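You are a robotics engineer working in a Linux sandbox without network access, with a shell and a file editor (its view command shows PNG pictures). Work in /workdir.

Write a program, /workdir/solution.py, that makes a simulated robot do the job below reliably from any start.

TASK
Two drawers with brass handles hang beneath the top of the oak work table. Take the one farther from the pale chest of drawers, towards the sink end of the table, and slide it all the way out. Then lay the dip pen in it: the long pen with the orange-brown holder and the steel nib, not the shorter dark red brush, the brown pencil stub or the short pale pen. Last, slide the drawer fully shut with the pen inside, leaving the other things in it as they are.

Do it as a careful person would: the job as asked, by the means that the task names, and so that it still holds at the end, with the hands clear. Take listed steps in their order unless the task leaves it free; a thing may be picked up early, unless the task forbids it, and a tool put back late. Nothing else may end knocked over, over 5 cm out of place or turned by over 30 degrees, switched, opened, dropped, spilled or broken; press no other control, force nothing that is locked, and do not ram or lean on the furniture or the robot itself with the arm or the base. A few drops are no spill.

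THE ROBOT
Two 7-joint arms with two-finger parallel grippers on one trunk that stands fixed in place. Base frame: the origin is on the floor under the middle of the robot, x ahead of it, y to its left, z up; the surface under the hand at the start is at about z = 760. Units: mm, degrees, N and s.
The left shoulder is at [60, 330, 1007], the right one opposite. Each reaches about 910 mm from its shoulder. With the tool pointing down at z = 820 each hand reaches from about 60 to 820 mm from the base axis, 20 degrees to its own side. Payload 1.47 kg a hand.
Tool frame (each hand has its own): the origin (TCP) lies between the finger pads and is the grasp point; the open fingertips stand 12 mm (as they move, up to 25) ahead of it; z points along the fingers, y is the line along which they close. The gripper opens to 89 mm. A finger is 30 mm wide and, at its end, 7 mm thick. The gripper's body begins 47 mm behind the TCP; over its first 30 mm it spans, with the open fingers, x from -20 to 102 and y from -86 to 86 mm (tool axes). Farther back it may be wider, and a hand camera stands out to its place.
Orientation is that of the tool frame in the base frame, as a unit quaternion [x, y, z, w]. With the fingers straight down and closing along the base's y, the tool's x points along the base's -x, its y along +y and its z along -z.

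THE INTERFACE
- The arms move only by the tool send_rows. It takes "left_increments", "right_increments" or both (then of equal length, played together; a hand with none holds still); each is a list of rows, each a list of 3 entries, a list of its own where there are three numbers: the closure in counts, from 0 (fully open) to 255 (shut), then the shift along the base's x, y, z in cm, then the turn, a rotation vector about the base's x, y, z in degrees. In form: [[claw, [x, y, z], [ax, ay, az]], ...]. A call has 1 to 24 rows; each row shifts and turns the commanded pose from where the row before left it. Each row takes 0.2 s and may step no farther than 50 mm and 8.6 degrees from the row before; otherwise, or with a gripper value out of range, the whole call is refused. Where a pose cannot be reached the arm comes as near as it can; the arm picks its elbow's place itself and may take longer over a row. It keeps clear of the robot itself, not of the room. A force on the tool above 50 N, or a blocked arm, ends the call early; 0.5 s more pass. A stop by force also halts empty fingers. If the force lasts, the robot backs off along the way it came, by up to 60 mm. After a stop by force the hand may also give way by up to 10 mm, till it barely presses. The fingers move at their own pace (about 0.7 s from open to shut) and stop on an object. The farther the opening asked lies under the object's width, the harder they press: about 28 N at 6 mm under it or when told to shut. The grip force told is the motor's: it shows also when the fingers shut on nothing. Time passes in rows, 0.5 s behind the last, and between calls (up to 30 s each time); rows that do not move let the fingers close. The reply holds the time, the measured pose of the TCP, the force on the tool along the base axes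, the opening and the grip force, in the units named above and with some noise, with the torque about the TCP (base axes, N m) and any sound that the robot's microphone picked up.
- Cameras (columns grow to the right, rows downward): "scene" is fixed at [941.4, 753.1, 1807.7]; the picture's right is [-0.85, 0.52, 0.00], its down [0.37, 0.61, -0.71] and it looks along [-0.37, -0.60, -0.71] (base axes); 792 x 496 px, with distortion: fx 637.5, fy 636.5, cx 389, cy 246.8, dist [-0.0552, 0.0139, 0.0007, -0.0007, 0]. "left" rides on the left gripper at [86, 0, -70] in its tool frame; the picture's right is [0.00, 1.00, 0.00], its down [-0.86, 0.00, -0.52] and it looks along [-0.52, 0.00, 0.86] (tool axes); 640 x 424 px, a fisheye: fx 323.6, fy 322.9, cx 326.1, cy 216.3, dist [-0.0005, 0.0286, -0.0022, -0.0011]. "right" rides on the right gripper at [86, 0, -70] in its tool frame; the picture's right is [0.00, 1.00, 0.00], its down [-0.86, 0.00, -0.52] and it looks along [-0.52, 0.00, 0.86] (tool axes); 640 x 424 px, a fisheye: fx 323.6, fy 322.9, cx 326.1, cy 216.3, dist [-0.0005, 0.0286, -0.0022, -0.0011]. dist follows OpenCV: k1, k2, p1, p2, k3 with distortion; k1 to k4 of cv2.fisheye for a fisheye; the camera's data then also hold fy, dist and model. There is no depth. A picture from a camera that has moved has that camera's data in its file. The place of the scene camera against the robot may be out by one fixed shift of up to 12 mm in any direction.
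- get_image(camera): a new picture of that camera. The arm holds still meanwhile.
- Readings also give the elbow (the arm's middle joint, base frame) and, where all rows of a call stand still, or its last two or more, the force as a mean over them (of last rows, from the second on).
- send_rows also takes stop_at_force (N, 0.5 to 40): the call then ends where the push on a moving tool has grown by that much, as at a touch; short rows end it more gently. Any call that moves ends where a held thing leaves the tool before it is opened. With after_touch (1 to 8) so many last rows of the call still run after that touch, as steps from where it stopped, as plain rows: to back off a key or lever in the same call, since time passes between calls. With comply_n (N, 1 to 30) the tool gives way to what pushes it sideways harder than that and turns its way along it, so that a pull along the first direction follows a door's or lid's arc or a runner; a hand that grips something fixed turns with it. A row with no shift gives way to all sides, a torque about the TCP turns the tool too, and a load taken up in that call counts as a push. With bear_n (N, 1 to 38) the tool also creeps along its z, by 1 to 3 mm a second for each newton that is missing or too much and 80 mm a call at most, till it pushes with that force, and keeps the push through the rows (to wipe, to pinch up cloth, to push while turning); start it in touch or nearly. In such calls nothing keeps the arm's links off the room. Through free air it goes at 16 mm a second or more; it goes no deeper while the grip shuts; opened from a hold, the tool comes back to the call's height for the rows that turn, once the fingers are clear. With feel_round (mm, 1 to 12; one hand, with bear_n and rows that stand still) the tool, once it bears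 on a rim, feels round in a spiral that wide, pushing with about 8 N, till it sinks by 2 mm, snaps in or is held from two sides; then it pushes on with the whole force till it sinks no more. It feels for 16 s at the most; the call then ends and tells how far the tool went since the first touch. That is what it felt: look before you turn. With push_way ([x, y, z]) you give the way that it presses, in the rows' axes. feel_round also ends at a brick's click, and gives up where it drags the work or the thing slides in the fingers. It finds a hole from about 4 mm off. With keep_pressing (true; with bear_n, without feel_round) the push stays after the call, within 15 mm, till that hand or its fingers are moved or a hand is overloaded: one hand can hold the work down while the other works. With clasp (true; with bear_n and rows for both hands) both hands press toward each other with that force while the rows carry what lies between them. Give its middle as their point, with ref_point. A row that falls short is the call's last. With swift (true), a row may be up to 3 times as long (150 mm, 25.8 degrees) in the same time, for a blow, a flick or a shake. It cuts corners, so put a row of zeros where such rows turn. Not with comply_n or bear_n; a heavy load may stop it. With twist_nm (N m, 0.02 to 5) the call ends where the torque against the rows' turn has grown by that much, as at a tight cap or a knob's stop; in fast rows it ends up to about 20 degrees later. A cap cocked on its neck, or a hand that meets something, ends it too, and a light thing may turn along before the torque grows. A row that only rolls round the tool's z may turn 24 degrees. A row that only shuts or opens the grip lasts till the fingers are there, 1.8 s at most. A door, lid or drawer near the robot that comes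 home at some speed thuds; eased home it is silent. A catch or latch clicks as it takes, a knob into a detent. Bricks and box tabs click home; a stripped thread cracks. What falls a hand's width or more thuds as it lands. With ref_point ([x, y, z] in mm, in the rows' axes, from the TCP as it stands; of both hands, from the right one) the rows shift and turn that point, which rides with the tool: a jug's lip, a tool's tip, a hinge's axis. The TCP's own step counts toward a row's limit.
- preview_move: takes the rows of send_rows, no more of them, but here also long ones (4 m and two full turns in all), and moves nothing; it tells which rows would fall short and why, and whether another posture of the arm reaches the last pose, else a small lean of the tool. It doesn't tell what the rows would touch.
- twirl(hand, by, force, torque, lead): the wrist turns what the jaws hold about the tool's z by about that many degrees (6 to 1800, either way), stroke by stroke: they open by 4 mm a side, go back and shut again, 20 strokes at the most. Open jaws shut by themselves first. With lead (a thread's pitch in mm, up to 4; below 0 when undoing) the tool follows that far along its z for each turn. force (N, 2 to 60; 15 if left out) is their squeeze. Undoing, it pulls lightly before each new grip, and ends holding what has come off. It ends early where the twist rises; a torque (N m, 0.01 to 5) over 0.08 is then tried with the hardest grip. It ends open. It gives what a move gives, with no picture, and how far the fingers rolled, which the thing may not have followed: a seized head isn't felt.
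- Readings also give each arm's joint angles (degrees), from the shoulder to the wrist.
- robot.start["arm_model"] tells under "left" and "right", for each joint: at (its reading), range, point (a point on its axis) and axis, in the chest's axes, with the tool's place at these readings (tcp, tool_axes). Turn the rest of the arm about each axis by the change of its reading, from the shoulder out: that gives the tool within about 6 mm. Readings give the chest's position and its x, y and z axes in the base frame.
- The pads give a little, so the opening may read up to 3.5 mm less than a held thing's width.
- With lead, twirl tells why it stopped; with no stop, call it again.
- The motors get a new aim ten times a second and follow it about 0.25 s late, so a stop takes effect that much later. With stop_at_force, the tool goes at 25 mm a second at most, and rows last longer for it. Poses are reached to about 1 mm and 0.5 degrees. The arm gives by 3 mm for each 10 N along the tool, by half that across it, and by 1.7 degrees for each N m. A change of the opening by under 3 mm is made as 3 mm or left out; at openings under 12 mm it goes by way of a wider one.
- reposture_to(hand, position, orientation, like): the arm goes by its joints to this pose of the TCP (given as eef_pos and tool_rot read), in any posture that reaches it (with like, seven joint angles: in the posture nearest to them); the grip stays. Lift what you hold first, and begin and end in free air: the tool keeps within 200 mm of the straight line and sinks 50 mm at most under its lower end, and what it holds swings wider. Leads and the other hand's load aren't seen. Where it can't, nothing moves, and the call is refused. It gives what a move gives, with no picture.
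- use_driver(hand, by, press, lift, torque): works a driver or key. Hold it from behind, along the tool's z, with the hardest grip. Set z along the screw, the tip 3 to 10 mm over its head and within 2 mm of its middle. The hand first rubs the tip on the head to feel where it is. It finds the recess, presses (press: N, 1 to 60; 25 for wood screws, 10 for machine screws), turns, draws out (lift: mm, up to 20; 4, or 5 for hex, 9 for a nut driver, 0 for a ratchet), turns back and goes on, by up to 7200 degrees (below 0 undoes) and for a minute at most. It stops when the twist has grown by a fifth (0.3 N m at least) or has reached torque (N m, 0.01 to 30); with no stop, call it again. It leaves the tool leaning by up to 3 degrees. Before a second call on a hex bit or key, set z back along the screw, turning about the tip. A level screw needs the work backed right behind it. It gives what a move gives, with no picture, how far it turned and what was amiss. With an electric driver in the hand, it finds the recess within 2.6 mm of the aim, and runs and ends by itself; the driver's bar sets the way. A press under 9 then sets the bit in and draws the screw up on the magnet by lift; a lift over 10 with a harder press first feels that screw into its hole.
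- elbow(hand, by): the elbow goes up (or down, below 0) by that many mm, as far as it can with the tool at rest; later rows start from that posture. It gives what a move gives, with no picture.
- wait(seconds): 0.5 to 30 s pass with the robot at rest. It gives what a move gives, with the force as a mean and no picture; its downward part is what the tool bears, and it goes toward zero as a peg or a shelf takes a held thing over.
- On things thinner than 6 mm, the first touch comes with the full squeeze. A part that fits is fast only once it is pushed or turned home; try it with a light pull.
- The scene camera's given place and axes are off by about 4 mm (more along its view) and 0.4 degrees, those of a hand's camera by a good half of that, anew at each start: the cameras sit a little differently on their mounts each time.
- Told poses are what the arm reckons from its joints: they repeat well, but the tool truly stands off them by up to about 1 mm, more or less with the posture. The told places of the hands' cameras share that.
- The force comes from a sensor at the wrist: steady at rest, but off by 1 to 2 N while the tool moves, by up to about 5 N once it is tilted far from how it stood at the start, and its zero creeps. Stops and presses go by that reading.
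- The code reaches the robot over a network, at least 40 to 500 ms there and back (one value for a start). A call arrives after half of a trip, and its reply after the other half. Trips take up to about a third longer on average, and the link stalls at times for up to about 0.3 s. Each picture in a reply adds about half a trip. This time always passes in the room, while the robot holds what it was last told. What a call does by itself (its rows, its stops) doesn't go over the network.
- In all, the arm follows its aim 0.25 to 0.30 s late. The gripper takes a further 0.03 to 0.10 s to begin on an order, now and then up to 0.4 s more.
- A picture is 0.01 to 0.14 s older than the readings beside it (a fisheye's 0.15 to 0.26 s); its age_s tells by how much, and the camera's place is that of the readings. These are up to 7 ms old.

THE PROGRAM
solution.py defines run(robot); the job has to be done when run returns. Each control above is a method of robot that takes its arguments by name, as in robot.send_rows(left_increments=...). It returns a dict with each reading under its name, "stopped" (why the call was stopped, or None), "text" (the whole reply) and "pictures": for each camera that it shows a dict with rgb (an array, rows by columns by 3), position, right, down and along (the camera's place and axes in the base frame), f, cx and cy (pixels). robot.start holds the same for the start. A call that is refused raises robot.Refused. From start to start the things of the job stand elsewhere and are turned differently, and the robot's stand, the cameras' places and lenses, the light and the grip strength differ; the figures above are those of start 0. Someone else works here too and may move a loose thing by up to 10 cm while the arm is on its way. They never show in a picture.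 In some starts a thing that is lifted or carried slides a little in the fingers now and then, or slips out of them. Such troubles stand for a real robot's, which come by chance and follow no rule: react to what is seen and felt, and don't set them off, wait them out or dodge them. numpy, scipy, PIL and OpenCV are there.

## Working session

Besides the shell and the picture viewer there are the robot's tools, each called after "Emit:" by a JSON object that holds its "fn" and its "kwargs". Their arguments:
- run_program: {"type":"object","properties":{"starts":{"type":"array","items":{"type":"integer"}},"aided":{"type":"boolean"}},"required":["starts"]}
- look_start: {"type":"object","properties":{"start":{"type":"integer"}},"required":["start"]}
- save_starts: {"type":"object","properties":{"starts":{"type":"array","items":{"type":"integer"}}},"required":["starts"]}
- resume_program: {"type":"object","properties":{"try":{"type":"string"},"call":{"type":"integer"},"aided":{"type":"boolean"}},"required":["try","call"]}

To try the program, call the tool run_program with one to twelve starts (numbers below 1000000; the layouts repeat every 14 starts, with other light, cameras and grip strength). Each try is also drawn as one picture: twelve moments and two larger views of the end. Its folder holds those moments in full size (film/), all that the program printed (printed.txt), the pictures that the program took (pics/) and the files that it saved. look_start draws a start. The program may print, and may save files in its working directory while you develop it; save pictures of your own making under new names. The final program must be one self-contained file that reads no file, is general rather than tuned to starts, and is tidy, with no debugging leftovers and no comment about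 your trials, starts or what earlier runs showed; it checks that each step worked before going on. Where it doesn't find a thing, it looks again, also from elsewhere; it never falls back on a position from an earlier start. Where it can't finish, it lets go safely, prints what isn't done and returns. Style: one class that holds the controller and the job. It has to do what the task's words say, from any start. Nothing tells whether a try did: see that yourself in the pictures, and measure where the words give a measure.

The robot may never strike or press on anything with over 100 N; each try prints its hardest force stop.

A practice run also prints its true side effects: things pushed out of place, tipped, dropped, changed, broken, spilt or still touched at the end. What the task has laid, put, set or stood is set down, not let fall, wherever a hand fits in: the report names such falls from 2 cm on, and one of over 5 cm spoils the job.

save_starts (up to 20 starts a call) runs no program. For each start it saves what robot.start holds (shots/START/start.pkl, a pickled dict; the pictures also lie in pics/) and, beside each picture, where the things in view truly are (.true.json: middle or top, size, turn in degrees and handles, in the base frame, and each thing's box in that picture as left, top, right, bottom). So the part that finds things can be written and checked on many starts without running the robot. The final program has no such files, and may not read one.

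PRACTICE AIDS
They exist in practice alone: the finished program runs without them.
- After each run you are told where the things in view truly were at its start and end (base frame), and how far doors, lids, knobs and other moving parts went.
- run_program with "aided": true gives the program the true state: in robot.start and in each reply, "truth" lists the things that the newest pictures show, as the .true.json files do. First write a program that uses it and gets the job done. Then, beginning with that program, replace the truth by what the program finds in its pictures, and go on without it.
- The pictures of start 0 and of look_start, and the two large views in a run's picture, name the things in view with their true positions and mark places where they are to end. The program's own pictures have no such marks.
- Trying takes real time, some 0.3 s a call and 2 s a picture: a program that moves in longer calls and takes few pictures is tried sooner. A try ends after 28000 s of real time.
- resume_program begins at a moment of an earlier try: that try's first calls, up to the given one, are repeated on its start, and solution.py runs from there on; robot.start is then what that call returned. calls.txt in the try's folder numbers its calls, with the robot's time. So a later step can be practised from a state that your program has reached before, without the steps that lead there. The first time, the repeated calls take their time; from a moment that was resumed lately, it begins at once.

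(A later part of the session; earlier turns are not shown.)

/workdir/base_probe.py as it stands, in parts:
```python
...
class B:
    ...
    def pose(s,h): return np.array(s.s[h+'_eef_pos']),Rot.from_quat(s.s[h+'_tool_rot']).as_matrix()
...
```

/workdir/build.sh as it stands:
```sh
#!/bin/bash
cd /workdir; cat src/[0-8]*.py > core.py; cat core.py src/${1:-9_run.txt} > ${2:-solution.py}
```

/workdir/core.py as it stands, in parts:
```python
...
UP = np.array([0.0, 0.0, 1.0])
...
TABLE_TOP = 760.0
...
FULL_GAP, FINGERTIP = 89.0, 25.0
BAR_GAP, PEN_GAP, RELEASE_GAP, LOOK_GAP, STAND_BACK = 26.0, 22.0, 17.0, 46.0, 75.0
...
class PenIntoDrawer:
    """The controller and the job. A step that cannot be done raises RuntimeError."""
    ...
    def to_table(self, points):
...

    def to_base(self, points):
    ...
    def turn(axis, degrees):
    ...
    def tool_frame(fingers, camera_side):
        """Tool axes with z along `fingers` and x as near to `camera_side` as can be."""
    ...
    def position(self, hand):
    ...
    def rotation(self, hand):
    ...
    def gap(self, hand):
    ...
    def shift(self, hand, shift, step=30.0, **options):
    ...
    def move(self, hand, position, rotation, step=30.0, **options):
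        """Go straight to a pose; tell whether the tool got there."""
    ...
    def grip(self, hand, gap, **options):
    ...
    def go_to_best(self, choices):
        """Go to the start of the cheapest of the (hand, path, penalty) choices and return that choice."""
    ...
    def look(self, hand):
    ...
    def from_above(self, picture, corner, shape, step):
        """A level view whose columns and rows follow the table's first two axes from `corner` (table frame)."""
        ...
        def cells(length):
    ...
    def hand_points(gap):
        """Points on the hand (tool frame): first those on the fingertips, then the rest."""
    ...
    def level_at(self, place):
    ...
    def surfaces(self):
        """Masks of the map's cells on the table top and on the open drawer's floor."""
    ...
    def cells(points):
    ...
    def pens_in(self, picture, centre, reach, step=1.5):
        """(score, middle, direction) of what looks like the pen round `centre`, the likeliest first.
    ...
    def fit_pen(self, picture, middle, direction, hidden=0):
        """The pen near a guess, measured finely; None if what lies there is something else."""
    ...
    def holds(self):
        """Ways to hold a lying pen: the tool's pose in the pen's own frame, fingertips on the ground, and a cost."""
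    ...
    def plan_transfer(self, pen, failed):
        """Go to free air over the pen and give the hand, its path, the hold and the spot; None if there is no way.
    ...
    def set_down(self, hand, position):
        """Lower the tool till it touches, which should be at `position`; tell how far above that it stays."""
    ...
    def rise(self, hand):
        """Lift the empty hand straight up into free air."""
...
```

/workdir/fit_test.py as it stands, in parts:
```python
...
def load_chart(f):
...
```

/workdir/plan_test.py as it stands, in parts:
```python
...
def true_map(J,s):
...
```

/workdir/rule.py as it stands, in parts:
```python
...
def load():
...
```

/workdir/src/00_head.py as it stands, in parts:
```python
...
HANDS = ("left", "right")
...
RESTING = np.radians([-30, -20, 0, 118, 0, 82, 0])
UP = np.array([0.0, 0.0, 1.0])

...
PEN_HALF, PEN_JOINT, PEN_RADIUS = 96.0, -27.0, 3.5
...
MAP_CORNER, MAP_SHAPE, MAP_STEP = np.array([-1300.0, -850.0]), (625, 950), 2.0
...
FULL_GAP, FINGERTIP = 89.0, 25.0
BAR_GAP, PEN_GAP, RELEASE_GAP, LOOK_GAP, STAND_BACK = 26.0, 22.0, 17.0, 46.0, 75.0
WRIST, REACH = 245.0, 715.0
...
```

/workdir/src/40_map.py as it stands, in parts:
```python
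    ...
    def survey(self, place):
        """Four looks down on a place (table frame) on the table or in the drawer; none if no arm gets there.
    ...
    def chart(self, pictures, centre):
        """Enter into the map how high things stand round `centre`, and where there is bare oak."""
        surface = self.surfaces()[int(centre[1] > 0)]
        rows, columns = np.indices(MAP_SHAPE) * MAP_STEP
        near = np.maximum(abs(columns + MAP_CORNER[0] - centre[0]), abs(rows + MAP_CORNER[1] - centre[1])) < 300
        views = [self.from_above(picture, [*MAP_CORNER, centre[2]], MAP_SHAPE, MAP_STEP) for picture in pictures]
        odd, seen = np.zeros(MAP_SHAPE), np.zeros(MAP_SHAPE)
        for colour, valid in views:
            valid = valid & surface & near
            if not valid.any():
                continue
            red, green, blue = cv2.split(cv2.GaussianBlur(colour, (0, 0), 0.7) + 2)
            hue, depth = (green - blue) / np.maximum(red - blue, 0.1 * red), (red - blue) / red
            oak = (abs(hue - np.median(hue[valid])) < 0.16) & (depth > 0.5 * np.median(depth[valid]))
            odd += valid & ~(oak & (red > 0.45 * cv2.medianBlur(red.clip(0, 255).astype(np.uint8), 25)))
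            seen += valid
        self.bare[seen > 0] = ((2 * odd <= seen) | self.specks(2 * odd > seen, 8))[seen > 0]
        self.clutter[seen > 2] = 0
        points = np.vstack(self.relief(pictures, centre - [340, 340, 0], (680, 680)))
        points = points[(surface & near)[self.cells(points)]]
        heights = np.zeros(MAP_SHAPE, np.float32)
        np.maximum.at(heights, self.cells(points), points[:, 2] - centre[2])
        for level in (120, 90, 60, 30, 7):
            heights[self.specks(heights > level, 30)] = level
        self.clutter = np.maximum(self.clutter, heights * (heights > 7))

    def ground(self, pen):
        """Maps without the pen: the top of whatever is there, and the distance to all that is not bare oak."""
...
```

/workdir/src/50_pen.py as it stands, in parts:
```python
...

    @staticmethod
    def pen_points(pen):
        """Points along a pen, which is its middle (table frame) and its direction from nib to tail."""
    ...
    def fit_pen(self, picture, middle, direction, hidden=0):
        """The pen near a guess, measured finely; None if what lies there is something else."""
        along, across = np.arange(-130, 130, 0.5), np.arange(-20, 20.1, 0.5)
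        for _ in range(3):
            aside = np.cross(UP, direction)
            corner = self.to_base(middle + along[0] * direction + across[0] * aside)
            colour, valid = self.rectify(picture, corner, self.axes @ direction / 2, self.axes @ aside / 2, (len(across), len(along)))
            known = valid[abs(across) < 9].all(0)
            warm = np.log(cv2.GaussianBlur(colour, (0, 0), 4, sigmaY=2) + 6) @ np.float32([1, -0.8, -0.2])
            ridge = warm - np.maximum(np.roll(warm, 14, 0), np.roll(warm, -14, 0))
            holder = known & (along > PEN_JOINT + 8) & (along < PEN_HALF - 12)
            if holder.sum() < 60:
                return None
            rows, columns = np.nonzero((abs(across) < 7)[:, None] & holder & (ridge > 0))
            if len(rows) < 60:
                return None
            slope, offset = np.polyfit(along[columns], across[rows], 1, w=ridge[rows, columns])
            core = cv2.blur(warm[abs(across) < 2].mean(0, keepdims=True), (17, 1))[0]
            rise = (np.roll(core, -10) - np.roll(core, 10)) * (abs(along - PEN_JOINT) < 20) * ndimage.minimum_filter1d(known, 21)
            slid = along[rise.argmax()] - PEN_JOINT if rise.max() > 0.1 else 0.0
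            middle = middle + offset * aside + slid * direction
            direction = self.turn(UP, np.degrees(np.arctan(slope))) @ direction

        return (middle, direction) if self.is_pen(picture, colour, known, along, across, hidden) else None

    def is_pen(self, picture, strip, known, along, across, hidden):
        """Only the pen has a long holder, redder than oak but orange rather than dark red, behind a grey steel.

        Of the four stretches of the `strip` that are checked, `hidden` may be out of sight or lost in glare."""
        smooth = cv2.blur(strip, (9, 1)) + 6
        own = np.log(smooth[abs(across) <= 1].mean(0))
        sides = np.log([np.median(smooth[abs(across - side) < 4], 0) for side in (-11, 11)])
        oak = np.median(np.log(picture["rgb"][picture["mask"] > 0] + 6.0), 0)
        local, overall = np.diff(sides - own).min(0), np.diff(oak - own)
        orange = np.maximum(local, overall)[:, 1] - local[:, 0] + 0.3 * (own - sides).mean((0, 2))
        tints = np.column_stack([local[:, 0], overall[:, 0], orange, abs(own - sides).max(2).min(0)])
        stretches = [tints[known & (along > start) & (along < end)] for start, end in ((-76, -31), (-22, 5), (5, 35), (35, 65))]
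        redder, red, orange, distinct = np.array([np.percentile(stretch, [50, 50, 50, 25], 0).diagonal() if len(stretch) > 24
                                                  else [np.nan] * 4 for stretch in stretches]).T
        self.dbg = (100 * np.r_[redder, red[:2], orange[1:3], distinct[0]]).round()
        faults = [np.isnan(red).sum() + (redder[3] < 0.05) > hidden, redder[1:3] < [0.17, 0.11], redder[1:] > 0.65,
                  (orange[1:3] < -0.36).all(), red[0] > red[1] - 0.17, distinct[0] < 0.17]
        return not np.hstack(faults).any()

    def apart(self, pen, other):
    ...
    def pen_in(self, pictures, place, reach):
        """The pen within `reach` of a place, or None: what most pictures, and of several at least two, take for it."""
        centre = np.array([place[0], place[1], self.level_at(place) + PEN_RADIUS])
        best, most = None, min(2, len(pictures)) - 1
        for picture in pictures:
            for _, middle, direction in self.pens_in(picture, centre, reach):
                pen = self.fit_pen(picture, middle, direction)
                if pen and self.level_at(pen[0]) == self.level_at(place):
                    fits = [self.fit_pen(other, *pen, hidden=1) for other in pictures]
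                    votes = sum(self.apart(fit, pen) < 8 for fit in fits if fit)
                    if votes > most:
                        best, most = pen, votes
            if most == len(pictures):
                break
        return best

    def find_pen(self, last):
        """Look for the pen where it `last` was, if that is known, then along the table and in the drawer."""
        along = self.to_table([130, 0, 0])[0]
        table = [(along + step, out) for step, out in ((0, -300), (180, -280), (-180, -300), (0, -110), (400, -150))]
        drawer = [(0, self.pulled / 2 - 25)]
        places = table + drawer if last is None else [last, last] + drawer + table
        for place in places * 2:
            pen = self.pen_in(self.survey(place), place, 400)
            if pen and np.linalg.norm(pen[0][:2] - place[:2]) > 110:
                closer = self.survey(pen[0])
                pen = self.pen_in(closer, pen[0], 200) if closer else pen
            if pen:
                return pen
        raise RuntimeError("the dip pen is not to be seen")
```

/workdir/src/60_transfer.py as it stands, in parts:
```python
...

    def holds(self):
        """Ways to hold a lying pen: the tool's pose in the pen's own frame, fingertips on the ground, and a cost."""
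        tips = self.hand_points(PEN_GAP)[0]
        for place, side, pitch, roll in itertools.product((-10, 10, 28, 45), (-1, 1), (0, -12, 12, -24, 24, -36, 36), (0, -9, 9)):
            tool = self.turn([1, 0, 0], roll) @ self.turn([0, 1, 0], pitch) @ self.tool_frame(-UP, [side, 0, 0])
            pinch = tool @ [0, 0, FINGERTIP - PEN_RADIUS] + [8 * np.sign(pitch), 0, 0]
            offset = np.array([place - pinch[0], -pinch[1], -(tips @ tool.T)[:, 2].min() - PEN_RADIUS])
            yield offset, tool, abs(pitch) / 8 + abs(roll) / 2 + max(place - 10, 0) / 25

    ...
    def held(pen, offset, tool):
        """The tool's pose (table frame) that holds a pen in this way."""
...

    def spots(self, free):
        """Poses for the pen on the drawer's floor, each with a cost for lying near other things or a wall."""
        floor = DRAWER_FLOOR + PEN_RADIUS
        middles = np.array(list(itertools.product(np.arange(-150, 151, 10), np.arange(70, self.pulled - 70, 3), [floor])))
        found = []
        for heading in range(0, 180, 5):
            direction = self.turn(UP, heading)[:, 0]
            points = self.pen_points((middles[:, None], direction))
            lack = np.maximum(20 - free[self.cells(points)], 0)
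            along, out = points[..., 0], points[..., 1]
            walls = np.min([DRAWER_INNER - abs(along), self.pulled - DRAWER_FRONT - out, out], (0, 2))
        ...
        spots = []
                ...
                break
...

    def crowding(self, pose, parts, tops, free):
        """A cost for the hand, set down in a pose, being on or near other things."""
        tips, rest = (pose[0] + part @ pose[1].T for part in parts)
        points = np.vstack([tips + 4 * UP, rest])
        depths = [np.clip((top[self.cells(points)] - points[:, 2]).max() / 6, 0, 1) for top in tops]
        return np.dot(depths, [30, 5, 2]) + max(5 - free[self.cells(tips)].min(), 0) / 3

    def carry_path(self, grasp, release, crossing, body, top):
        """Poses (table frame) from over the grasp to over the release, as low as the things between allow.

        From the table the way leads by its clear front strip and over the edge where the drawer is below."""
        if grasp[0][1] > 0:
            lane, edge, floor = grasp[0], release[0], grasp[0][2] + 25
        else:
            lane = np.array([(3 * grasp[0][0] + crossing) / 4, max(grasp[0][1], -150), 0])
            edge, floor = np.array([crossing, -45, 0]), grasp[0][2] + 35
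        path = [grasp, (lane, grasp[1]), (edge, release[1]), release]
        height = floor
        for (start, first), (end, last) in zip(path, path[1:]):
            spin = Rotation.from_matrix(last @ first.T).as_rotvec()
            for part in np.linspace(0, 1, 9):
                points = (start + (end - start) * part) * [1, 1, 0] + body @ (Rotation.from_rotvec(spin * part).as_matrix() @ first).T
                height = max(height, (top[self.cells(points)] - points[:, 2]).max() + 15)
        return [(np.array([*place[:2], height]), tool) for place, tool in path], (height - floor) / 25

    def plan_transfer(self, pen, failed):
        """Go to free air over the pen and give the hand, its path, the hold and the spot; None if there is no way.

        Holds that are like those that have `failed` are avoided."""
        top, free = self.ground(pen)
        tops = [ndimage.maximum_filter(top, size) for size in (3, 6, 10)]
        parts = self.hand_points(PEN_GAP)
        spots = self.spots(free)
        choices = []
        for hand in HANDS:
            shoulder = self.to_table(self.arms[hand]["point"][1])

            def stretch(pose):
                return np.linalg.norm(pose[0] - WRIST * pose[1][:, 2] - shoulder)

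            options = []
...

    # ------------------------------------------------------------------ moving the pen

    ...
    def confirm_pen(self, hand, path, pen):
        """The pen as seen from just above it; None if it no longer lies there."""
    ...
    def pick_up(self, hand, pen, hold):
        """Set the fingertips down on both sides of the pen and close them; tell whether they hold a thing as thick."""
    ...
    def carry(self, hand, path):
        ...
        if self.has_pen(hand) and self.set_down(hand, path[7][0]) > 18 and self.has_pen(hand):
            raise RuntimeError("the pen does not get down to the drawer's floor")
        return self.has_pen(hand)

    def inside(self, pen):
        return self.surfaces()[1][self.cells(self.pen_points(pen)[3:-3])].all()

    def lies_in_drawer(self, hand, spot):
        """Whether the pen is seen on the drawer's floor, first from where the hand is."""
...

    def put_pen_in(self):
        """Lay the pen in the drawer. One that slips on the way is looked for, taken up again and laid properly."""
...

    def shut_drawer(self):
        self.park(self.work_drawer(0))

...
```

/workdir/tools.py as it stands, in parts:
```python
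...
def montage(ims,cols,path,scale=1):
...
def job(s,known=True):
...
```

View /workdir/runs/014_start9/held.png

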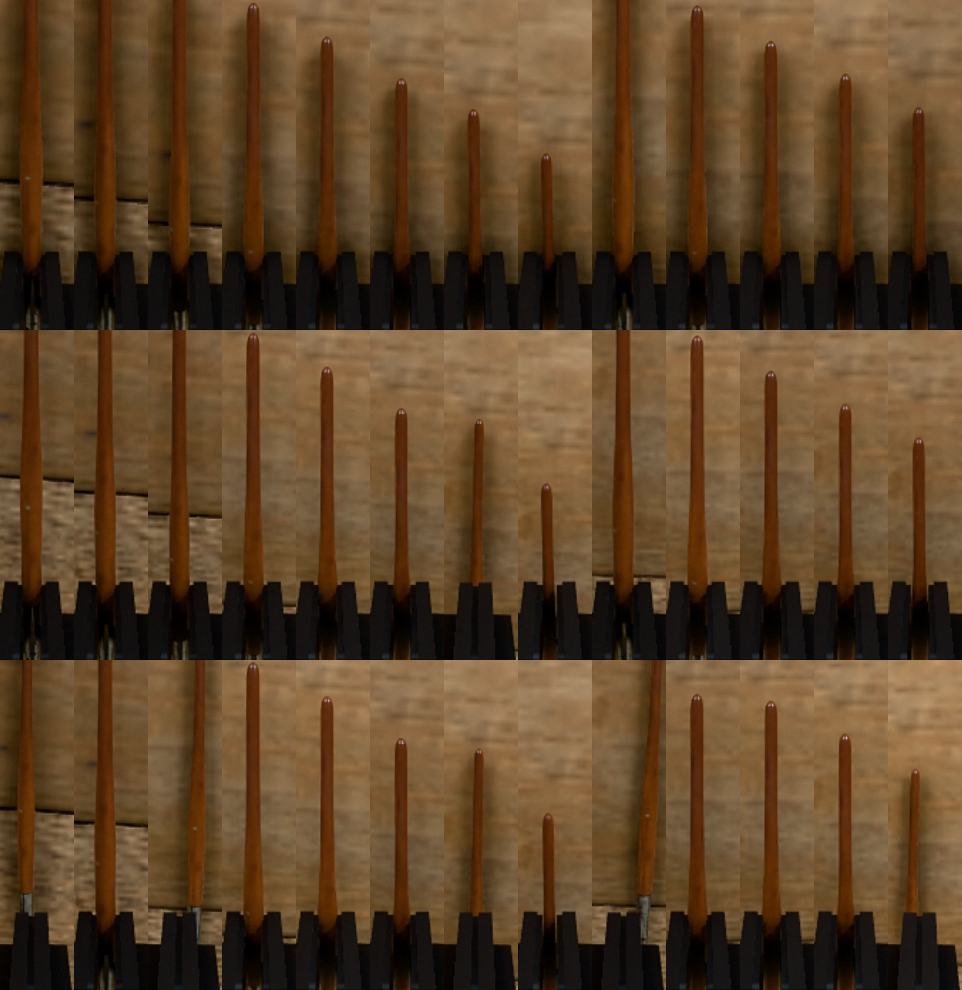

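```bash
cd /workdir && grep -ci "left the tool" runs/014_start9/calls.txt; sed -n '14,34p' runs/014_start9/calls.txt | tr '\n' ';'; echo; awk '$2>355 && $2<366' runs/011_start19/calls.txt; python3 - <<'E'
import pickle
c=pickle.load(open('runs/011_start19/chart4.pkl','rb'))
open('src/9_grip2.txt','w').write('''
PenIntoDrawer.arm_model=lambda s,h:None
def run(robot):
    J=PenIntoDrawer(robot); J.origin=np.array(%s); J.axes=np.array(%s); J.pulled=320; h='right'; J.claw[h]=255
    print(J.gap(h),J.to_table(J.position(h)))
    J.shift(h,60*UP,step=8); J.move(h,J.to_base([-40,138,730]),J.rotation(h),step=20); print(J.set_down(h,J.to_base([-40,138,671])),J.gap(h))
    J.grip(h,RELEASE_GAP); J.shift(h,30*UP,step=5); J.rise(h); J.grip(h,FULL_GAP); J.look(h)
'''%(c['origin'].tolist(),c['axes'].tolist()))
E
./build.sh 9_grip2.txt
```

```text
0
14 24.1 s reposture_to;15 25.0 s send_rows;16 25.2 s get_image;17 26.9 s send_rows;18 27.8 s send_rows;19 28.0 s get_image;20 31.1 s reposture_to;21 32.8 s reposture_to;22 34.1 s send_rows;23 35.2 s send_rows;24 36.2 s send_rows;25 36.4 s get_image;26 37.7 s send_rows;27 38.7 s send_rows;28 38.9 s get_image;29 40.9 s send_rows;30 42.0 s send_rows;31 45.3 s send_rows;32 47.7 s send_rows;33 53.2 s send_rows;34 58.8 s send_rows;
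152 356.8 s send_rows
153 359.1 s send_rows
154 360.2 s send_rows
155 361.6 s send_rows
156 362.5 s send_rows
157 363.4 s send_rows
158 364.4 s send_rows
159 365.7 s send_rows
```

Emit:
{"fn": "resume_program", "kwargs": {"try": "011_start19", "call": 154}}

```text
start 19: the program ran to its end; ended at 379 s after 10 calls; force stops 0; side effects: dip pen was dropped, not set down; dip pen was let fall 14 cm into its place; picture: runs/015_start19/film.png
truly, at the start (base frame, mm): pen drawer middle [836.0, -199.0, 665.0], slid to 0.0 (shut 0.0, open 320.0); dip pen middle [662.0, -533.0, 764.0], turned -136.0 degrees; brown pencil stub middle [400.0, -541.0, 762.0], turned -135.0 degrees; fine red brush middle [442.0, -583.0, 761.0], turned -135.0 degrees; natural sponge middle [778.0, -530.0, 779.0]; cut glass dish middle [780.0, -528.0, 774.0], turned -135.0 degrees; watercolour block middle [861.0, -316.0, 765.0], turned -132.0 degrees; slant palette middle [714.0, -596.0, 772.0], turned -135.0 degrees; wooden cover middle [712.0, -597.0, 763.0], turned -135.0 degrees; gamboge lump middle [711.0, -612.0, 776.0], turned -135.0 degrees; right ribbon tab middle [668.0, -645.0, 763.0], turned to -1.0 degrees (shut 0.0, open 50.0); gilt ink stick middle [656.0, -651.0, 764.0], turned -135.0 degrees; brass hook middle [762.0, -636.0, 812.0], turned to -0.0 degrees (shut 0.0, open 80.0); brass drawer pull middle [765.0, -627.0, 779.0], turned to 0.0 degrees (shut 0.0, open 85.0)
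truly, at the end (base frame, mm): pen drawer middle [609.0, 27.0, 665.0], slid to 320.0 (shut 0.0, open 320.0); dip pen middle [542.0, 25.0, 650.0], turned -136.0 degrees; pen drawer inside top [598.0, 39.0, 646.0], turned -135.0 degrees; bulldog clip jaw middle [499.0, 68.0, 657.0], turned to -0.0 degrees (shut 0.0, open 32.0); bulldog clip jaw middle [467.0, 24.0, 657.0], turned to -0.0 degrees (shut 0.0, open 32.0); bulldog clip middle [497.0, 66.0, 651.0], turned -135.0 degrees; bulldog clip middle [465.0, 22.0, 651.0], turned -135.0 degrees; ruler middle [624.0, 26.0, 647.0], turned -135.0 degrees; bulldog clip jaw middle [434.0, -20.0, 657.0], turned to -0.0 degrees (shut 0.0, open 32.0); bulldog clip middle [432.0, -22.0, 651.0], turned -135.0 degrees; pencil middle [623.0, 141.0, 650.0], turned -131.0 degrees; pencil middle [603.0, 161.0, 650.0], turned -134.0 degrees; magnifying glass middle [725.0, 25.0, 655.0], turned -130.0 degrees; pencil middle [583.0, 180.0, 650.0], turned -137.0 degrees
truly, parts that move: pen drawer slides from 0 (shut) to 320 (open) mm: 0 at the start, 0 to 320 on the way, 320 at the end; right ribbon tab turns from 0 (shut) to 50 (open) degrees: -1 at the start, -1 to -1 on the way, -1 at the end; brass hook turns from 0 (shut) to 80 (open) degrees: -0 at the start, -0 to -0 on the way, -0 at the end; brass drawer pull turns from 0 (shut) to 85 (open) degrees: 0 at the start, 0 to 0 on the way, 0 at the end; colour box lid turns from 0 (shut) to 100 (open) degrees: -0 at the start, -0 to -0 on the way, -0 at the end; colour box drawer slides from 0 (shut) to 110 (open) mm: 0 at the start, 0 to 0 on the way, 0 at the end; bulldog clip jaw turns from 0 (shut) to 32 (open) degrees: -0 at the start, -0 to -0 on the way, -0 at the end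; bulldog clip jaw turns from 0 (shut) to 32 (open) degrees: -0 at the start, -0 to -0 on the way, -0 at the end
6.8 [-21.86911854 123.56843099 673.8       ]
2.8999999999999773 6.8
```

```bash
cd /workdir && python3 - <<'E'
L=[l.split() for l in open('runs/014_start9/calls.txt')]
L=[(float(l[1]),l[3]) for l in L if l[0].isdigit()][157:]
s=''
for (a,_),(b,n) in zip(L,L[1:]): s+=' P' if n=='get_image' else ' W\n' if n=='wait' else ' %.1f'%(b-a)
import re
print('\n'.join(m[0] for m in re.finditer(r'P [\d.]+ P[ \d.]*[PW]',s)))
E
```

```text
P 1.9 P 1.5 1.3 P
P 1.8 P 1.4 1.4 1.3 1.5 1.3 1.4 1.3 1.5 1.4 1.3 1.3 1.5 W
P 1.8 P 1.4 0.7 P
P 2.0 P 1.4 1.4 1.4 1.5 1.3 1.4 1.5 1.5 1.3 1.3 1.4 1.3 W
P 1.9 P 1.5 1.3 1.3 1.5 1.3 1.4 1.6 1.5 1.4 1.3 1.4 1.5 W
P 1.9 P 1.5 1.3 1.3 1.4 1.3 1.4 1.4 1.5 1.4 1.3 1.5 1.5 W
P 1.7 P P
P 1.9 P 1.4 1.3 1.4 1.3 1.4 1.3 1.3 1.4 1.3 1.4 1.5 1.5 W
P 1.9 P 1.5 1.5 1.3 1.5 1.3 1.8 P
P 1.9 P 1.4 1.6 1.3 1.3 1.4 1.3 1.4 1.3 1.5 1.3 1.5 1.4 W
P 1.9 P 1.6 1.5 1.3 1.6 1.3 1.3 1.4 1.3 1.3 1.4 1.3 1.5 W
P 1.9 P 1.6 1.4 2.1 1.5 2.1 1.3 1.5 2.1 2.1 1.3 1.4 1.3 W
P 1.9 P 1.5 1.5 1.4 1.4 1.5 1.3 1.4 1.4 1.4 1.4 0.7 P
```

```bash
cd /workdir && ./build.sh 9_log.txt && python3 - <<'E'
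from fit_test import *
ims=[]
for k in (5,7,8,9):
    J,c,s=load_chart('runs/011_start14/chart%d.pkl'%k)
    if c['centre'][2]>700: continue
    for i,p in enumerate(c['pictures']):
        C=J.pens_in(p,np.array([0,135,649.5]),400)
        r=[(n,round(float(x[0]),2),x[1][:2].round()) for n,x in enumerate(C) if np.linalg.norm(x[1][:2]-[-55,167])<30]
        J.dbg=None; f=J.fit_pen(p,np.array([-54,167,649.5]),np.array([1,-.03,0]),0)
        print(k,i,r,f is not None,J.dbg)
        if i==0:
            col,val=J.from_above(p,np.array([-200,80,646.]),(260,600),1/2)
            ims.append((col*(0.4+0.6*val[...,None])).clip(0,255).astype(np.uint8))
montage(ims,2,'/tmp/a.png')
E
```

```text
5 0 [(1, 0.39, array([-54., 166.]))] False [ 2. 21. 26.  3.  5. 28.  7. 24. 79.]
5 1 [(2, 0.35, array([-57., 166.]))] True [ 2. 17. 25. 10.  3. 25.  2. 10. 77.]
5 2 [(2, 0.26, array([-56., 166.]))] False [ 2. 19. 23.  0.  5. 26. -4. 10. 93.]
5 3 [] False [  4.  15.  26.  11.   3.  21. -10.  -1. 108.]
7 0 [(2, 0.28, array([-58., 165.]))] False [-14.  13.  22.  17. -10.  23.  -2.  24.  24.]
7 1 [(2, 0.2, array([-57., 166.]))] False [10. 11. 15. 17. 10. 23. 29. 20. 92.]
7 2 [(1, 0.35, array([-56., 166.]))] False [ 6. 16. 27.  9. 10. 28. 19. 27. 65.]
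7 3 [(0, 0.26, array([-57., 166.]))] False [ 12.  15.  22.   1.  12.  27.  17.  17. 114.]
8 0 [(3, 0.24, array([-54., 166.]))] False [ 4. 17. 21. -2.  6. 27.  3. 17. 92.]
8 1 [(2, 0.3, array([-57., 166.]))] False [ 2. 15. 25. 11.  8. 26. -1. 13. 76.]
8 2 [(3, 0.26, array([-56., 166.]))] False [ 0. 20. 23.  3.  4. 29.  6. 16. 93.]
8 3 [] True [-23.  22.  21.  13. -21.  29.  11.  12.  22.]
9 0 [(2, 0.35, array([-56., 166.]))] True [-7. 18. 29. 13. -4. 27.  3. 14. 30.]
9 1 [(2, 0.33, array([-58., 165.]))] False [ 0. 16. 24. 10.  4. 25.  1. 14. 38.]
9 2 [(3, 0.25, array([-56., 166.]))] False [11. 16. 23.  7.  9. 24.  9.  9. 79.]
9 3 [(2, 0.28, array([-57., 165.]))] False [-9. 13. 21. 17. -6. 22. -9.  8. 42.]
```

View /tmp/a.png

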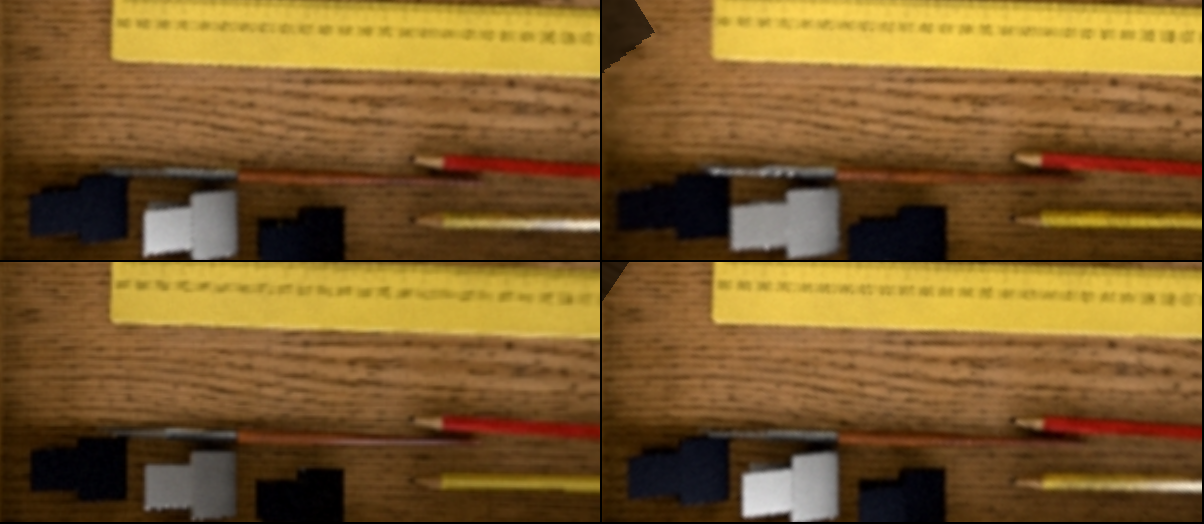

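```bash
cd /workdir && python3 - <<'E'
def sub(f,a,b):
    s=open(f).read(); assert s.count(a)==1,(f,a,s.count(a)); open(f,'w').write(s.replace(a,b))
f='src/50_pen.py'
sub(f,'''        return (middle, direction) if self.is_pen(picture, colour, known, along, across, hidden) else None

    def is_pen(self, picture, strip, known, along, across, hidden):''','''        contrast = 1.0 if middle[2] > TABLE_TOP else 0.55
        return (middle, direction) if self.is_pen(picture, colour, known, along, across, hidden, contrast) else None

    def is_pen(self, picture, strip, known, along, across, hidden, contrast):''')
sub(f,'''may be out of sight or lost in glare."""''','''may be out of sight or lost in glare.
        In the drawer's shade less `contrast` is asked for."""''')
sub(f,'''redder[1:3] < [0.17, 0.11], redder[1:] > 0.65,
                  (orange[1:3] < -0.36).all(), red[0] > red[1] - 0.17, distinct[0] < 0.17]''','''redder[1:3] / contrast < [0.17, 0.11],
                  redder[1:] > 0.65, (orange[1:3] < -0.36).all(), red[1] - red[0] < 0.17 * contrast, distinct[0] < 0.17]''')
E
./build.sh 9_log.txt; cat > drawer_fp.py <<'E'
from fit_test import *
from multiprocessing import Pool
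cv2.setNumThreads(1)
def work(f):
    J,c,s=load_chart(f)
    if c['centre'][2]>700: return ''
    out=[]
    for p in c['pictures']:
        for sc,m,d in J.pens_in(p,c['centre']+[0,0,3.5],260):
            r=J.fit_pen(p,m,d)
            if r and r[0][1]>0:
                dbg=J.dbg; v=sum(J.apart(x,r)<8 for x in [J.fit_pen(o,*r,hidden=1) for o in c['pictures']] if x)
                out.append('%s%s v%d'%(r[0][:2].round().astype(int),'' if r[1][0]>0 else 'r',v)+(' '+str(dbg.astype(int)) if 'chart1.' in f else ''))
    return f[5:]+' '+'; '.join(out)+'\n' if out or 'chart1.' not in f else '.'
if __name__=='__main__':
    with Pool(2) as P: print(''.join(P.map(work,sorted(glob.glob('runs/*/chart*.pkl')),1)))
E
time python3 drawer_fp.py
```

```text
........009_start6/chart10.pkl 
009_start7/chart1.pkl [-28 321] v1 [-19  35   8  11 -20  11 186 124  20]
.010_start10/chart1.pkl [-22 330] v1 [-2 16 10 13 -9 10 98 83 23]
010_start10/chart4.pkl [-57 132]r v4; [-56 131]r v4; [-55 132]r v4; [-55 132]r v4
...010_start6/chart1.pkl [ 36 328]r v1 [  0  23  18  15 -16   9  75  65  21]
..011_start14/chart15.pkl [-56 169] v3; [-57 167] v3
011_start14/chart16.pkl [-55 167] v4; [-56 167] v4
011_start14/chart17.pkl [-57 167] v1; [-236  250] v0; [-57 170] v2
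011_start14/chart18.pkl 
011_start14/chart24.pkl [-55 167] v3; [-54 167] v3; [-51 167]r v0
011_start14/chart25.pkl [-56 168] v3; [-56 167] v3; [-55 168] v1
011_start14/chart26.pkl [-57 168] v2; [  6 167]r v1; [-56 166] v3; [-29 330] v1; [-56 167] v2
011_start14/chart4.pkl [-54 167] v4; [-55 168] v4; [-20 334] v1; [-112  174] v1; [-56 168] v4
011_start14/chart5.pkl [-56 167] v4; [-53 167] v4
011_start14/chart6.pkl [-54 167] v4; [-54 166] v4
011_start14/chart7.pkl [-56 167] v4; [-56 169] v4; [-56 168] v4
011_start14/chart8.pkl [-57 168] v4; [-112  173] v1; [-48 170] v0
011_start14/chart9.pkl [-56 167] v4; [-111  173] v2; [-56 167] v4; [-56 168] v3; [-57 167] v4
.011_start18/chart10.pkl 
011_start18/chart11.pkl 
011_start18/chart12.pkl 
011_start18/chart7.pkl 
.011_start19/chart4.pkl [-29 125]r v4; [-29 124]r v4; [-53 124] v3; [-28 123]r v4; [-29 123]r v4

real	3m51.496s
user	7m29.866s
sys	0m7.008s
```

```bash
cd /workdir && python3 - <<'E'
def sub(f,a,b):
    s=open(f).read(); assert s.count(a)==1,(f,a,s.count(a)); open(f,'w').write(s.replace(a,b))
f='src/50_pen.py'
sub(f,'''        best, most = None, min(2, len(pictures)) - 1
''','''        surface = self.surfaces()[int(place[1] > 0)]
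        best, most = None, min(2, len(pictures)) - 1
''')
sub(f,"if pen and self.level_at(pen[0]) == self.level_at(place):","if pen and surface[self.cells(pen[0])]:")
E
./build.sh 9_log.txt; cat > plan_stat.py <<'E'
from plan_test import *
from scipy import ndimage
from multiprocessing import Pool
cv2.setNumThreads(1)
def case(a):
    s,k=a; J=job(s); pen=true_map(J,s); J.go=lambda h,q:True; J.park=lambda h:None
    rng=np.random.default_rng(100*s+k); free=ndimage.distance_transform_edt(J.bare)*2
    for _ in range(200 if k else 0):
        t=rng.uniform(0,360); q=(pen[0]+J.turn(core.UP,t)[:,0]*rng.uniform(50,100),J.turn(core.UP,rng.uniform(-15,15))@pen[1])
        if free[J.cells(J.pen_points(q))].min()>6: pen=q; break
    return J,pen
def work(a):
    J,pen=case(a); H=[h for h in J.holds() if h[1][2,2]<-.999]; J.holds=lambda:H
    g=J.go_to_best; keep={}
    def gg(ch): keep['n']=len(ch); keep['c']=g(ch); return keep['c']
    J.go_to_best=gg; r=J.plan_transfer(pen,[])
    return '%s%s'%(a[1] and ' ' or '\n%d: '%a[0], '%s%d/%.0f'%(r[0][0],r[2][0][0],keep['c'][2]) if r else 'NO%s(%d)'%(pen[0][:2].round().astype(int),keep['n']))
if __name__=='__main__':
    with Pool(2) as P: print(''.join(P.map(work,[(s,k) for s in range(14) for k in range(7)],1)))
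E
time python3 plan_stat.py
```

```text
0: r28/4 r28/4 r28/4 r28/4 r28/4 r28/4 r28/4
1: r-10/4 r-10/4 r-10/4 r-10/4 r-10/4 r-10/4 r-10/4
2: r28/4 r10/4 r-10/4 r-10/4 r-10/4 r-10/4 r-10/4
3: r10/2 r-10/2 NO[-362 -408](0) r-10/2 r10/2 NO[-386 -405](48) r10/2
4: r45/4 NO[-514 -538](0) r28/4 r45/6 NO[-476 -541](0) NO[-480 -538](0) NO[-509 -552](0)
5: r-10/2 r10/2 r-10/2 r-10/2 r-10/2 r10/2 r-10/2
6: r-10/4 NO[-336 -371](0) r-10/4 r-10/4 r-10/4 r-10/4 NO[-346 -412](0)
7: r-10/2 NO[-322 -398](0) r10/2 r10/2 r10/2 r-10/2 r-10/2
8: r-10/2 r10/2 r10/2 r-10/2 r10/2 r10/2 r-10/2
9: r-10/4 r-10/4 r-10/4 r-10/4 r-10/4 r-10/4 r-10/4
10: r-10/4 r28/4 r28/4 r28/4 NO[-183 -266](0) NO[-156 -219](0) r28/4
11: r-10/3 NO[-220 -310](0) r-10/3 r-10/3 r-10/3 NO[-305 -338](0) NO[-241 -368](0)
12: r-10/3 r-10/3 r-10/3 r-10/3 r-10/3 r10/3 r-10/3
13: r-10/3 r-10/3 r-10/3 r-10/3 r-10/5 r-10/3 r-10/3
real	1m43.721s
user	3m11.392s
sys	0m12.334s
```

```bash
cd /workdir && python3 - <<'E'
f='src/60_transfer.py'
s=open(f).read()
i=s.index('    def holds(self'); j=s.index('    @staticmethod\n    def held')
s=s[:i]+'''    def holds(self, may_tilt):
        """Ways to hold a lying pen: the tool's pose in the pen's own frame, fingertips on the ground, and a cost."""
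        tips = self.hand_points(PEN_GAP)[0]
        tilts = itertools.product((0, -12, 12, -24, 24, -36, 36), (0, -9, 9)) if may_tilt else [(0, 0)]
        for place, side, (pitch, roll) in itertools.product((-10, 10, 28, 45), (-1, 1), tilts):
            tool = self.turn(ALONG, roll) @ self.turn(OUT, pitch) @ self.tool_frame(-UP, side * ALONG)
            pinch = tool @ [0, 0, FINGERTIP - PEN_RADIUS] + 8 * np.sign(pitch) * ALONG
            offset = np.array([place - pinch[0], -pinch[1], -(tips @ tool.T)[:, 2].min() - PEN_RADIUS])
            yield (offset, tool), abs(pitch) / 8 + (pitch > 0) + abs(roll) / 2 + max(place - 10, 0) / 15

'''+s[j:]
i=s.index('    def spots(self'); j=s.index('    def crowding')
s=s[:i]+'''    def spots(self, place, free):
        """Poses for the pen round a place, each with a cost for lying near other things, a wall or an edge."""
        margin = ndimage.distance_transform_edt(self.surface_at(place)) * MAP_STEP
        steps = np.array(list(itertools.product(range(-150, 151, 10), range(-66, 67, 3), [0])))
        middles = steps + [place[0], place[1], self.level_at(place) + PEN_RADIUS]
        found = []
        for heading in range(0, 180, 5):
            direction = self.turn(UP, heading)[:, 0]
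            cells = self.cells(self.pen_points((middles[:, None], direction)))
            lack, room = np.maximum(20 - free[cells], 0), margin[cells].min(1)
            cost = (lack.mean(1) + lack.max(1)) / 4 + np.maximum(70 - room, 0) / 25 + np.hypot(*steps.T[:2]) / 400
            found += [(cost[i], middles[i], direction) for i in np.flatnonzero(room > 22)]
        spots = []
        for cost, middle, direction in sorted(found, key=lambda entry: entry[0]):
            if all(np.linalg.norm(middle - other[0][0]) > 35 for other in spots):
                spots += [((middle, direction), cost), ((middle, -direction), cost)]
            if len(spots) == 12:
                break
        return spots

'''+s[j:]
i=s.index('    def crowding'); j=s.index('    # ------------------------------------------------------------------ moving the pen')
s=s[:i]+'''    def crowding(self, pose, parts, tops, free):
        """A cost for the hand, set down in a pose, being near other things; over 10 where it would touch them."""
        tips, rest = (pose[0] + part @ pose[1].T for part in parts)
        points = np.vstack([tips + 4 * UP, rest])
        depths = [np.clip((top[self.cells(points)] - points[:, 2]).max() / 6, 0, 1) for top in tops]
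        return np.dot(depths, [30, 5, 2]) + max(5 - free[self.cells(tips)].min(), 0) / 3

    def carry_path(self, grasp, release, crossing, body, top):
        """Poses (table frame) from over the grasp to over the release, as low as the things between allow.

        From the table to the drawer the way leads by the clear front strip and over the edge at `crossing`."""
        lane, edge, floor = grasp[0], release[0], grasp[0][2] + 25
        if grasp[0][1] < 0 < release[0][1]:
            lane = np.array([(3 * grasp[0][0] + crossing) / 4, max(grasp[0][1], -150), 0])
            edge, floor = np.array([crossing, -45, 0]), grasp[0][2] + 35
        path = [grasp, (lane, grasp[1]), (edge, release[1]), release]
        height = floor
        for (start, first), (end, last) in zip(path, path[1:]):
            spin = Rotation.from_matrix(last @ first.T).as_rotvec()
            for part in np.linspace(0, 1, 9):
                tool = Rotation.from_rotvec(spin * part).as_matrix() @ first
                points = (start + (end - start) * part) * [1, 1, 0] + body @ tool.T
                height = max(height, (top[self.cells(points)] - points[:, 2]).max() + 15)
        return [(np.array([*place[:2], height]), tool) for place, tool in path], (height - floor) / 25

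    def pairings(self, shoulder, pen, spots, tops, free, failed):
        """The best (cost, hold, spot) for an arm. Tilted fingers hold the pen badly, so they serve only to shift
        it low over the table. Holds like those that have `failed` are avoided."""
        def overreach(pose):
            return np.linalg.norm(pose[0] - WRIST * pose[1][:, 2] - shoulder) - REACH

        parts, on_table = self.hand_points(PEN_GAP), spots[0][0][0][1] < 0
        ranked = []
        for hold, cost in self.holds(may_tilt=on_table):
            grasp = self.held(pen, *hold)
            crowded = self.crowding(grasp, parts, tops, free)
            if overreach(grasp) > 0 or crowded > (25 if on_table else 10):
                continue
            cost += sum(2 * (abs(hold[0][0] - old[0][0]) < 9) + (hold[1][0, 0] * old[1][0, 0] > 0) for old in failed)
            for spot, lack in spots:
                release = self.held(spot, *hold)
                if overreach(release) < 0 and spot[1] @ pen[1] > -0.95:
                    hemmed = self.crowding(release, parts, tops, free)
                    strained = sum(max(overreach(pose) + 50, 0) for pose in (grasp, release)) / 20
                    if hemmed < 20:
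                        ranked.append((strained, cost + crowded + lack + hemmed, hold, spot))
        return [entry[1:] for entry in sorted(ranked, key=lambda entry: entry[0] + entry[1])[:60]]

    def plan_transfer(self, pen, place, failed):
        """Go to free air over the pen to bring it to a place; give the hand, its path, the hold and the spot,
        or None if there is no way."""
        top, free = self.ground(pen)
        tops = [ndimage.maximum_filter(top, size) for size in (3, 6, 10)]
        tips, rest = self.hand_points(PEN_GAP)
        spots = self.spots(place, free)
        choices = []
        for hand in HANDS:
            shoulder = self.to_table(self.arms[hand]["point"][1])
            for cost, hold, spot in self.pairings(shoulder, pen, spots, tops, free, failed):
                grasp, release = self.held(pen, *hold), self.held(spot, *hold)
                underside = (self.pen_points((-hold[0], ALONG)) - PEN_RADIUS * UP) @ hold[1]
                body = np.vstack([tips[::3], rest[::5], underside])
                inward = (shoulder - grasp[0]) * [1, 1, 0] / np.linalg.norm(shoulder - grasp[0])
                for crossing, risk in ((np.clip(release[0][0], -90, 90), 0), (np.clip(shoulder[0], -150, 150), 0.7)):
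                    carry, height = self.carry_path(grasp, release, crossing, body, tops[2])
                    path = [(grasp[0] + 180 * UP + 60 * inward, grasp[1]), (grasp[0] + 115 * UP, grasp[1]), grasp,
                            *carry, release, (release[0] + 150 * UP, release[1])]
                    path = [(self.to_base(point), self.axes @ tool) for point, tool in path]
                    choices.append((hand, path, cost + risk + height, hold, spot))
        choice = self.go_to_best(choices)
        return choice and (choice[0], choice[1], *choice[3:])

'''+s[j:]
s=s.replace("return self.surfaces()[1][self.cells(self.pen_points(pen)[3:-3])].all()","return self.surface_at(OUT)[self.cells(self.pen_points(pen)[3:-3])].all()")
i=s.index('    def put_pen_in(self'); j=s.index('    def shut_drawer')
s=s[:i]+'''    def transfer(self, pen, hand, path, hold):
        """Take the pen along a planned path and leave the hand empty in free air; tell whether it was set down."""
        pen = self.confirm_pen(hand, path, pen)
        laid = bool(pen) and self.pick_up(hand, pen, hold) and self.carry(hand, path)
        if pen:
            self.grip(hand, RELEASE_GAP)
            self.shift(hand, 30 * UP, step=5)
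        self.rise(hand)
        return laid

    def put_pen_in(self):
        """Lay the pen in the drawer, by way of the table's front if it lies awkwardly. One that is moved or
        slips is looked for and taken up again."""
        drawer, front = (0, self.pulled / 2 - 25), (self.to_table([130, 0, 0])[0] + 100, -150)
        if not self.survey(drawer):
            raise RuntimeError("neither hand can look into the drawer")
        last, failed, found_inside = None, [], 0
        for _ in range(14):
            pen = self.find_pen(last)
            last = pen[0]
            found_inside += self.inside(pen)
            if found_inside > 3 and self.inside(pen):
                print("The pen stays as it came to lie in the drawer: no hand gets hold of it there.")
                return
            plan = self.plan_transfer(pen, drawer, failed)
            if not plan and pen[0][1] < 0 and self.survey(front):
                plan = self.plan_transfer(pen, front, failed)
            if plan:
                hand, path, hold, spot = plan
                if not self.transfer(pen, hand, path, hold):
                    failed = failed[-2:] + [hold]
                elif spot[0][1] > 0 and self.lies_in_drawer(hand, spot):
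                    return
                last = self.to_table(self.position(hand))
        raise RuntimeError("no hand gets the pen into the drawer")

'''+s[j:]
s=s.replace('raise RuntimeError("the pen does not get down to the drawer\'s floor")','raise RuntimeError("the pen does not get down to its place")')
s=s.replace('''    def inside(self, pen):
        return self.surface_at(OUT)[''','''    def inside(self, pen):
        """Whether a pen lies wholly within the drawer's walls."""
        return self.surfaces()[1][''')
open(f,'w').write(s)
def sub(f,a,b):
    s=open(f).read(); assert s.count(a)==1,(f,a,s.count(a)); open(f,'w').write(s.replace(a,b))
sub('src/00_head.py','UP = np.array([0.0, 0.0, 1.0])','ALONG, OUT, UP = np.eye(3)')
sub('src/40_map.py','''    @staticmethod
    def cells(points):''','''    def surface_at(self, place):
        return self.surfaces()[int(place[1] > 0)]

    @staticmethod
    def cells(points):''')
sub('src/40_map.py','surface = self.surfaces()[int(centre[1] > 0)]','surface = self.surface_at(centre)')
sub('src/50_pen.py','surface = self.surfaces()[int(place[1] > 0)]','surface = self.surface_at(place)')
sub('src/50_pen.py','''        table = [(along + step, out) for step, out in ((0, -300), (180, -280), (-180, -300), (0, -110), (400, -150))]
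''','''        steps = (0, -300), (0, -470), (180, -280), (-180, -300), (0, -110), (180, -470), (400, -150)
        table = [(along + step, out) for step, out in steps]
''')
E
./build.sh 9_log.txt; python3 - <<'E'
s=open('/workdir/plan_stat.py').read()
i=s.index('def work'); j=s.index('if __name__')
s=s[:i]+'''def work(a):
    J,pen=case(a)
    g=J.go_to_best; keep={}
    def gg(ch): keep['n']=len(ch); keep['c']=g(ch); return keep['c']
    J.go_to_best=gg; r=J.plan_transfer(pen,(0,135),[]); t=''
    if not r: r=J.plan_transfer(pen,(J.to_table([130,0,0])[0]+100,-150),[]); t='T%s'%(r and r[2][1][:2,2].round(1))
    return '%s%s'%(a[1] and ' ' or '\\n%d: '%a[0], '%s%s%d@%d/%.0f'%(t,r[0][0],r[2][0][0],r[3][0][0],keep['c'][2]) if r else 'NO%s(%d)'%(pen[0][:2].round().astype(int),keep['n']))
'''+s[j:]
open('/workdir/plan_stat.py','w').write(s)
E
time python3 plan_stat.py
```

```text
0: r10@-40/3 r10@-40/3 r10@-40/3 r10@-40/3 r10@-40/3 r10@-40/3 r10@-40/3
1: r-10@-40/3 r-10@-40/3 r-10@-40/3 r-10@-40/3 r-10@-40/3 r-10@-40/3 r-10@-40/3
2: r10@-40/3 r10@-40/3 r-10@-40/3 r-10@-40/3 r-10@-40/3 r-10@-40/3 r-10@-40/3
3: r10@-40/2 r-10@-40/2 T[-0.4  0. ]r10@-158/4 r-10@-40/2 r10@-40/2 T[-0.4  0. ]r10@-158/4 r10@-40/2
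4: r45@0/4 T[-0.4  0. ]r10@-358/4 r28@-40/4 r45@-40/7 T[-0.4  0. ]r28@-398/6 T[-0.4  0. ]r10@-398/4 NO[-509 -552](120)
5: r-10@-40/2 r10@-40/2 r-10@-40/2 r-10@-40/2 r-10@-40/2 r10@-40/2 r-10@-40/2
6: r-10@-40/3 T[0.4 0. ]r-10@-358/3 r-10@-40/3 r-10@-40/3 r-10@-40/3 r-10@-40/3 T[0.4 0. ]r-10@-358/3
7: r-10@-40/2 T[0.  0.2]r-10@-208/4 r10@-40/2 r10@-40/2 r10@-40/2 r-10@-40/2 r-10@-40/2
8: r10@-40/2 r10@-40/2 r10@-40/2 r10@-40/2 r10@-40/2 r10@-40/2 r-10@-40/2
9: r-10@-40/3 r-10@-40/3 r-10@-40/3 r-10@-40/3 r-10@-40/3 r-10@-40/3 r-10@-40/3
10: r10@-40/3 r10@-40/3 r10@-40/3 r10@-40/3 T[0.  0.2]r10@-358/4 T[0.  0.2]r10@-358/4 r10@-40/3
11: r-10@-40/3 T[0.2 0. ]r-6@-308/2 r-10@-40/3 r-10@-40/3 r-10@-40/2 T[0.2 0. ]r-6@-308/2 T[0.4 0. ]r-10@-308/3
12: r-10@-40/2 r-10@-40/2 r-10@-40/2 r-10@-40/2 r-10@-40/2 r-10@-40/2 r-10@-40/2
13: r-10@-40/2 r-10@-40/2 r-10@-40/2 r-10@-40/2 r-10@-40/3 r-10@-40/2 r-10@-40/2
real	1m34.502s
user	2m57.080s
sys	0m9.394s
```

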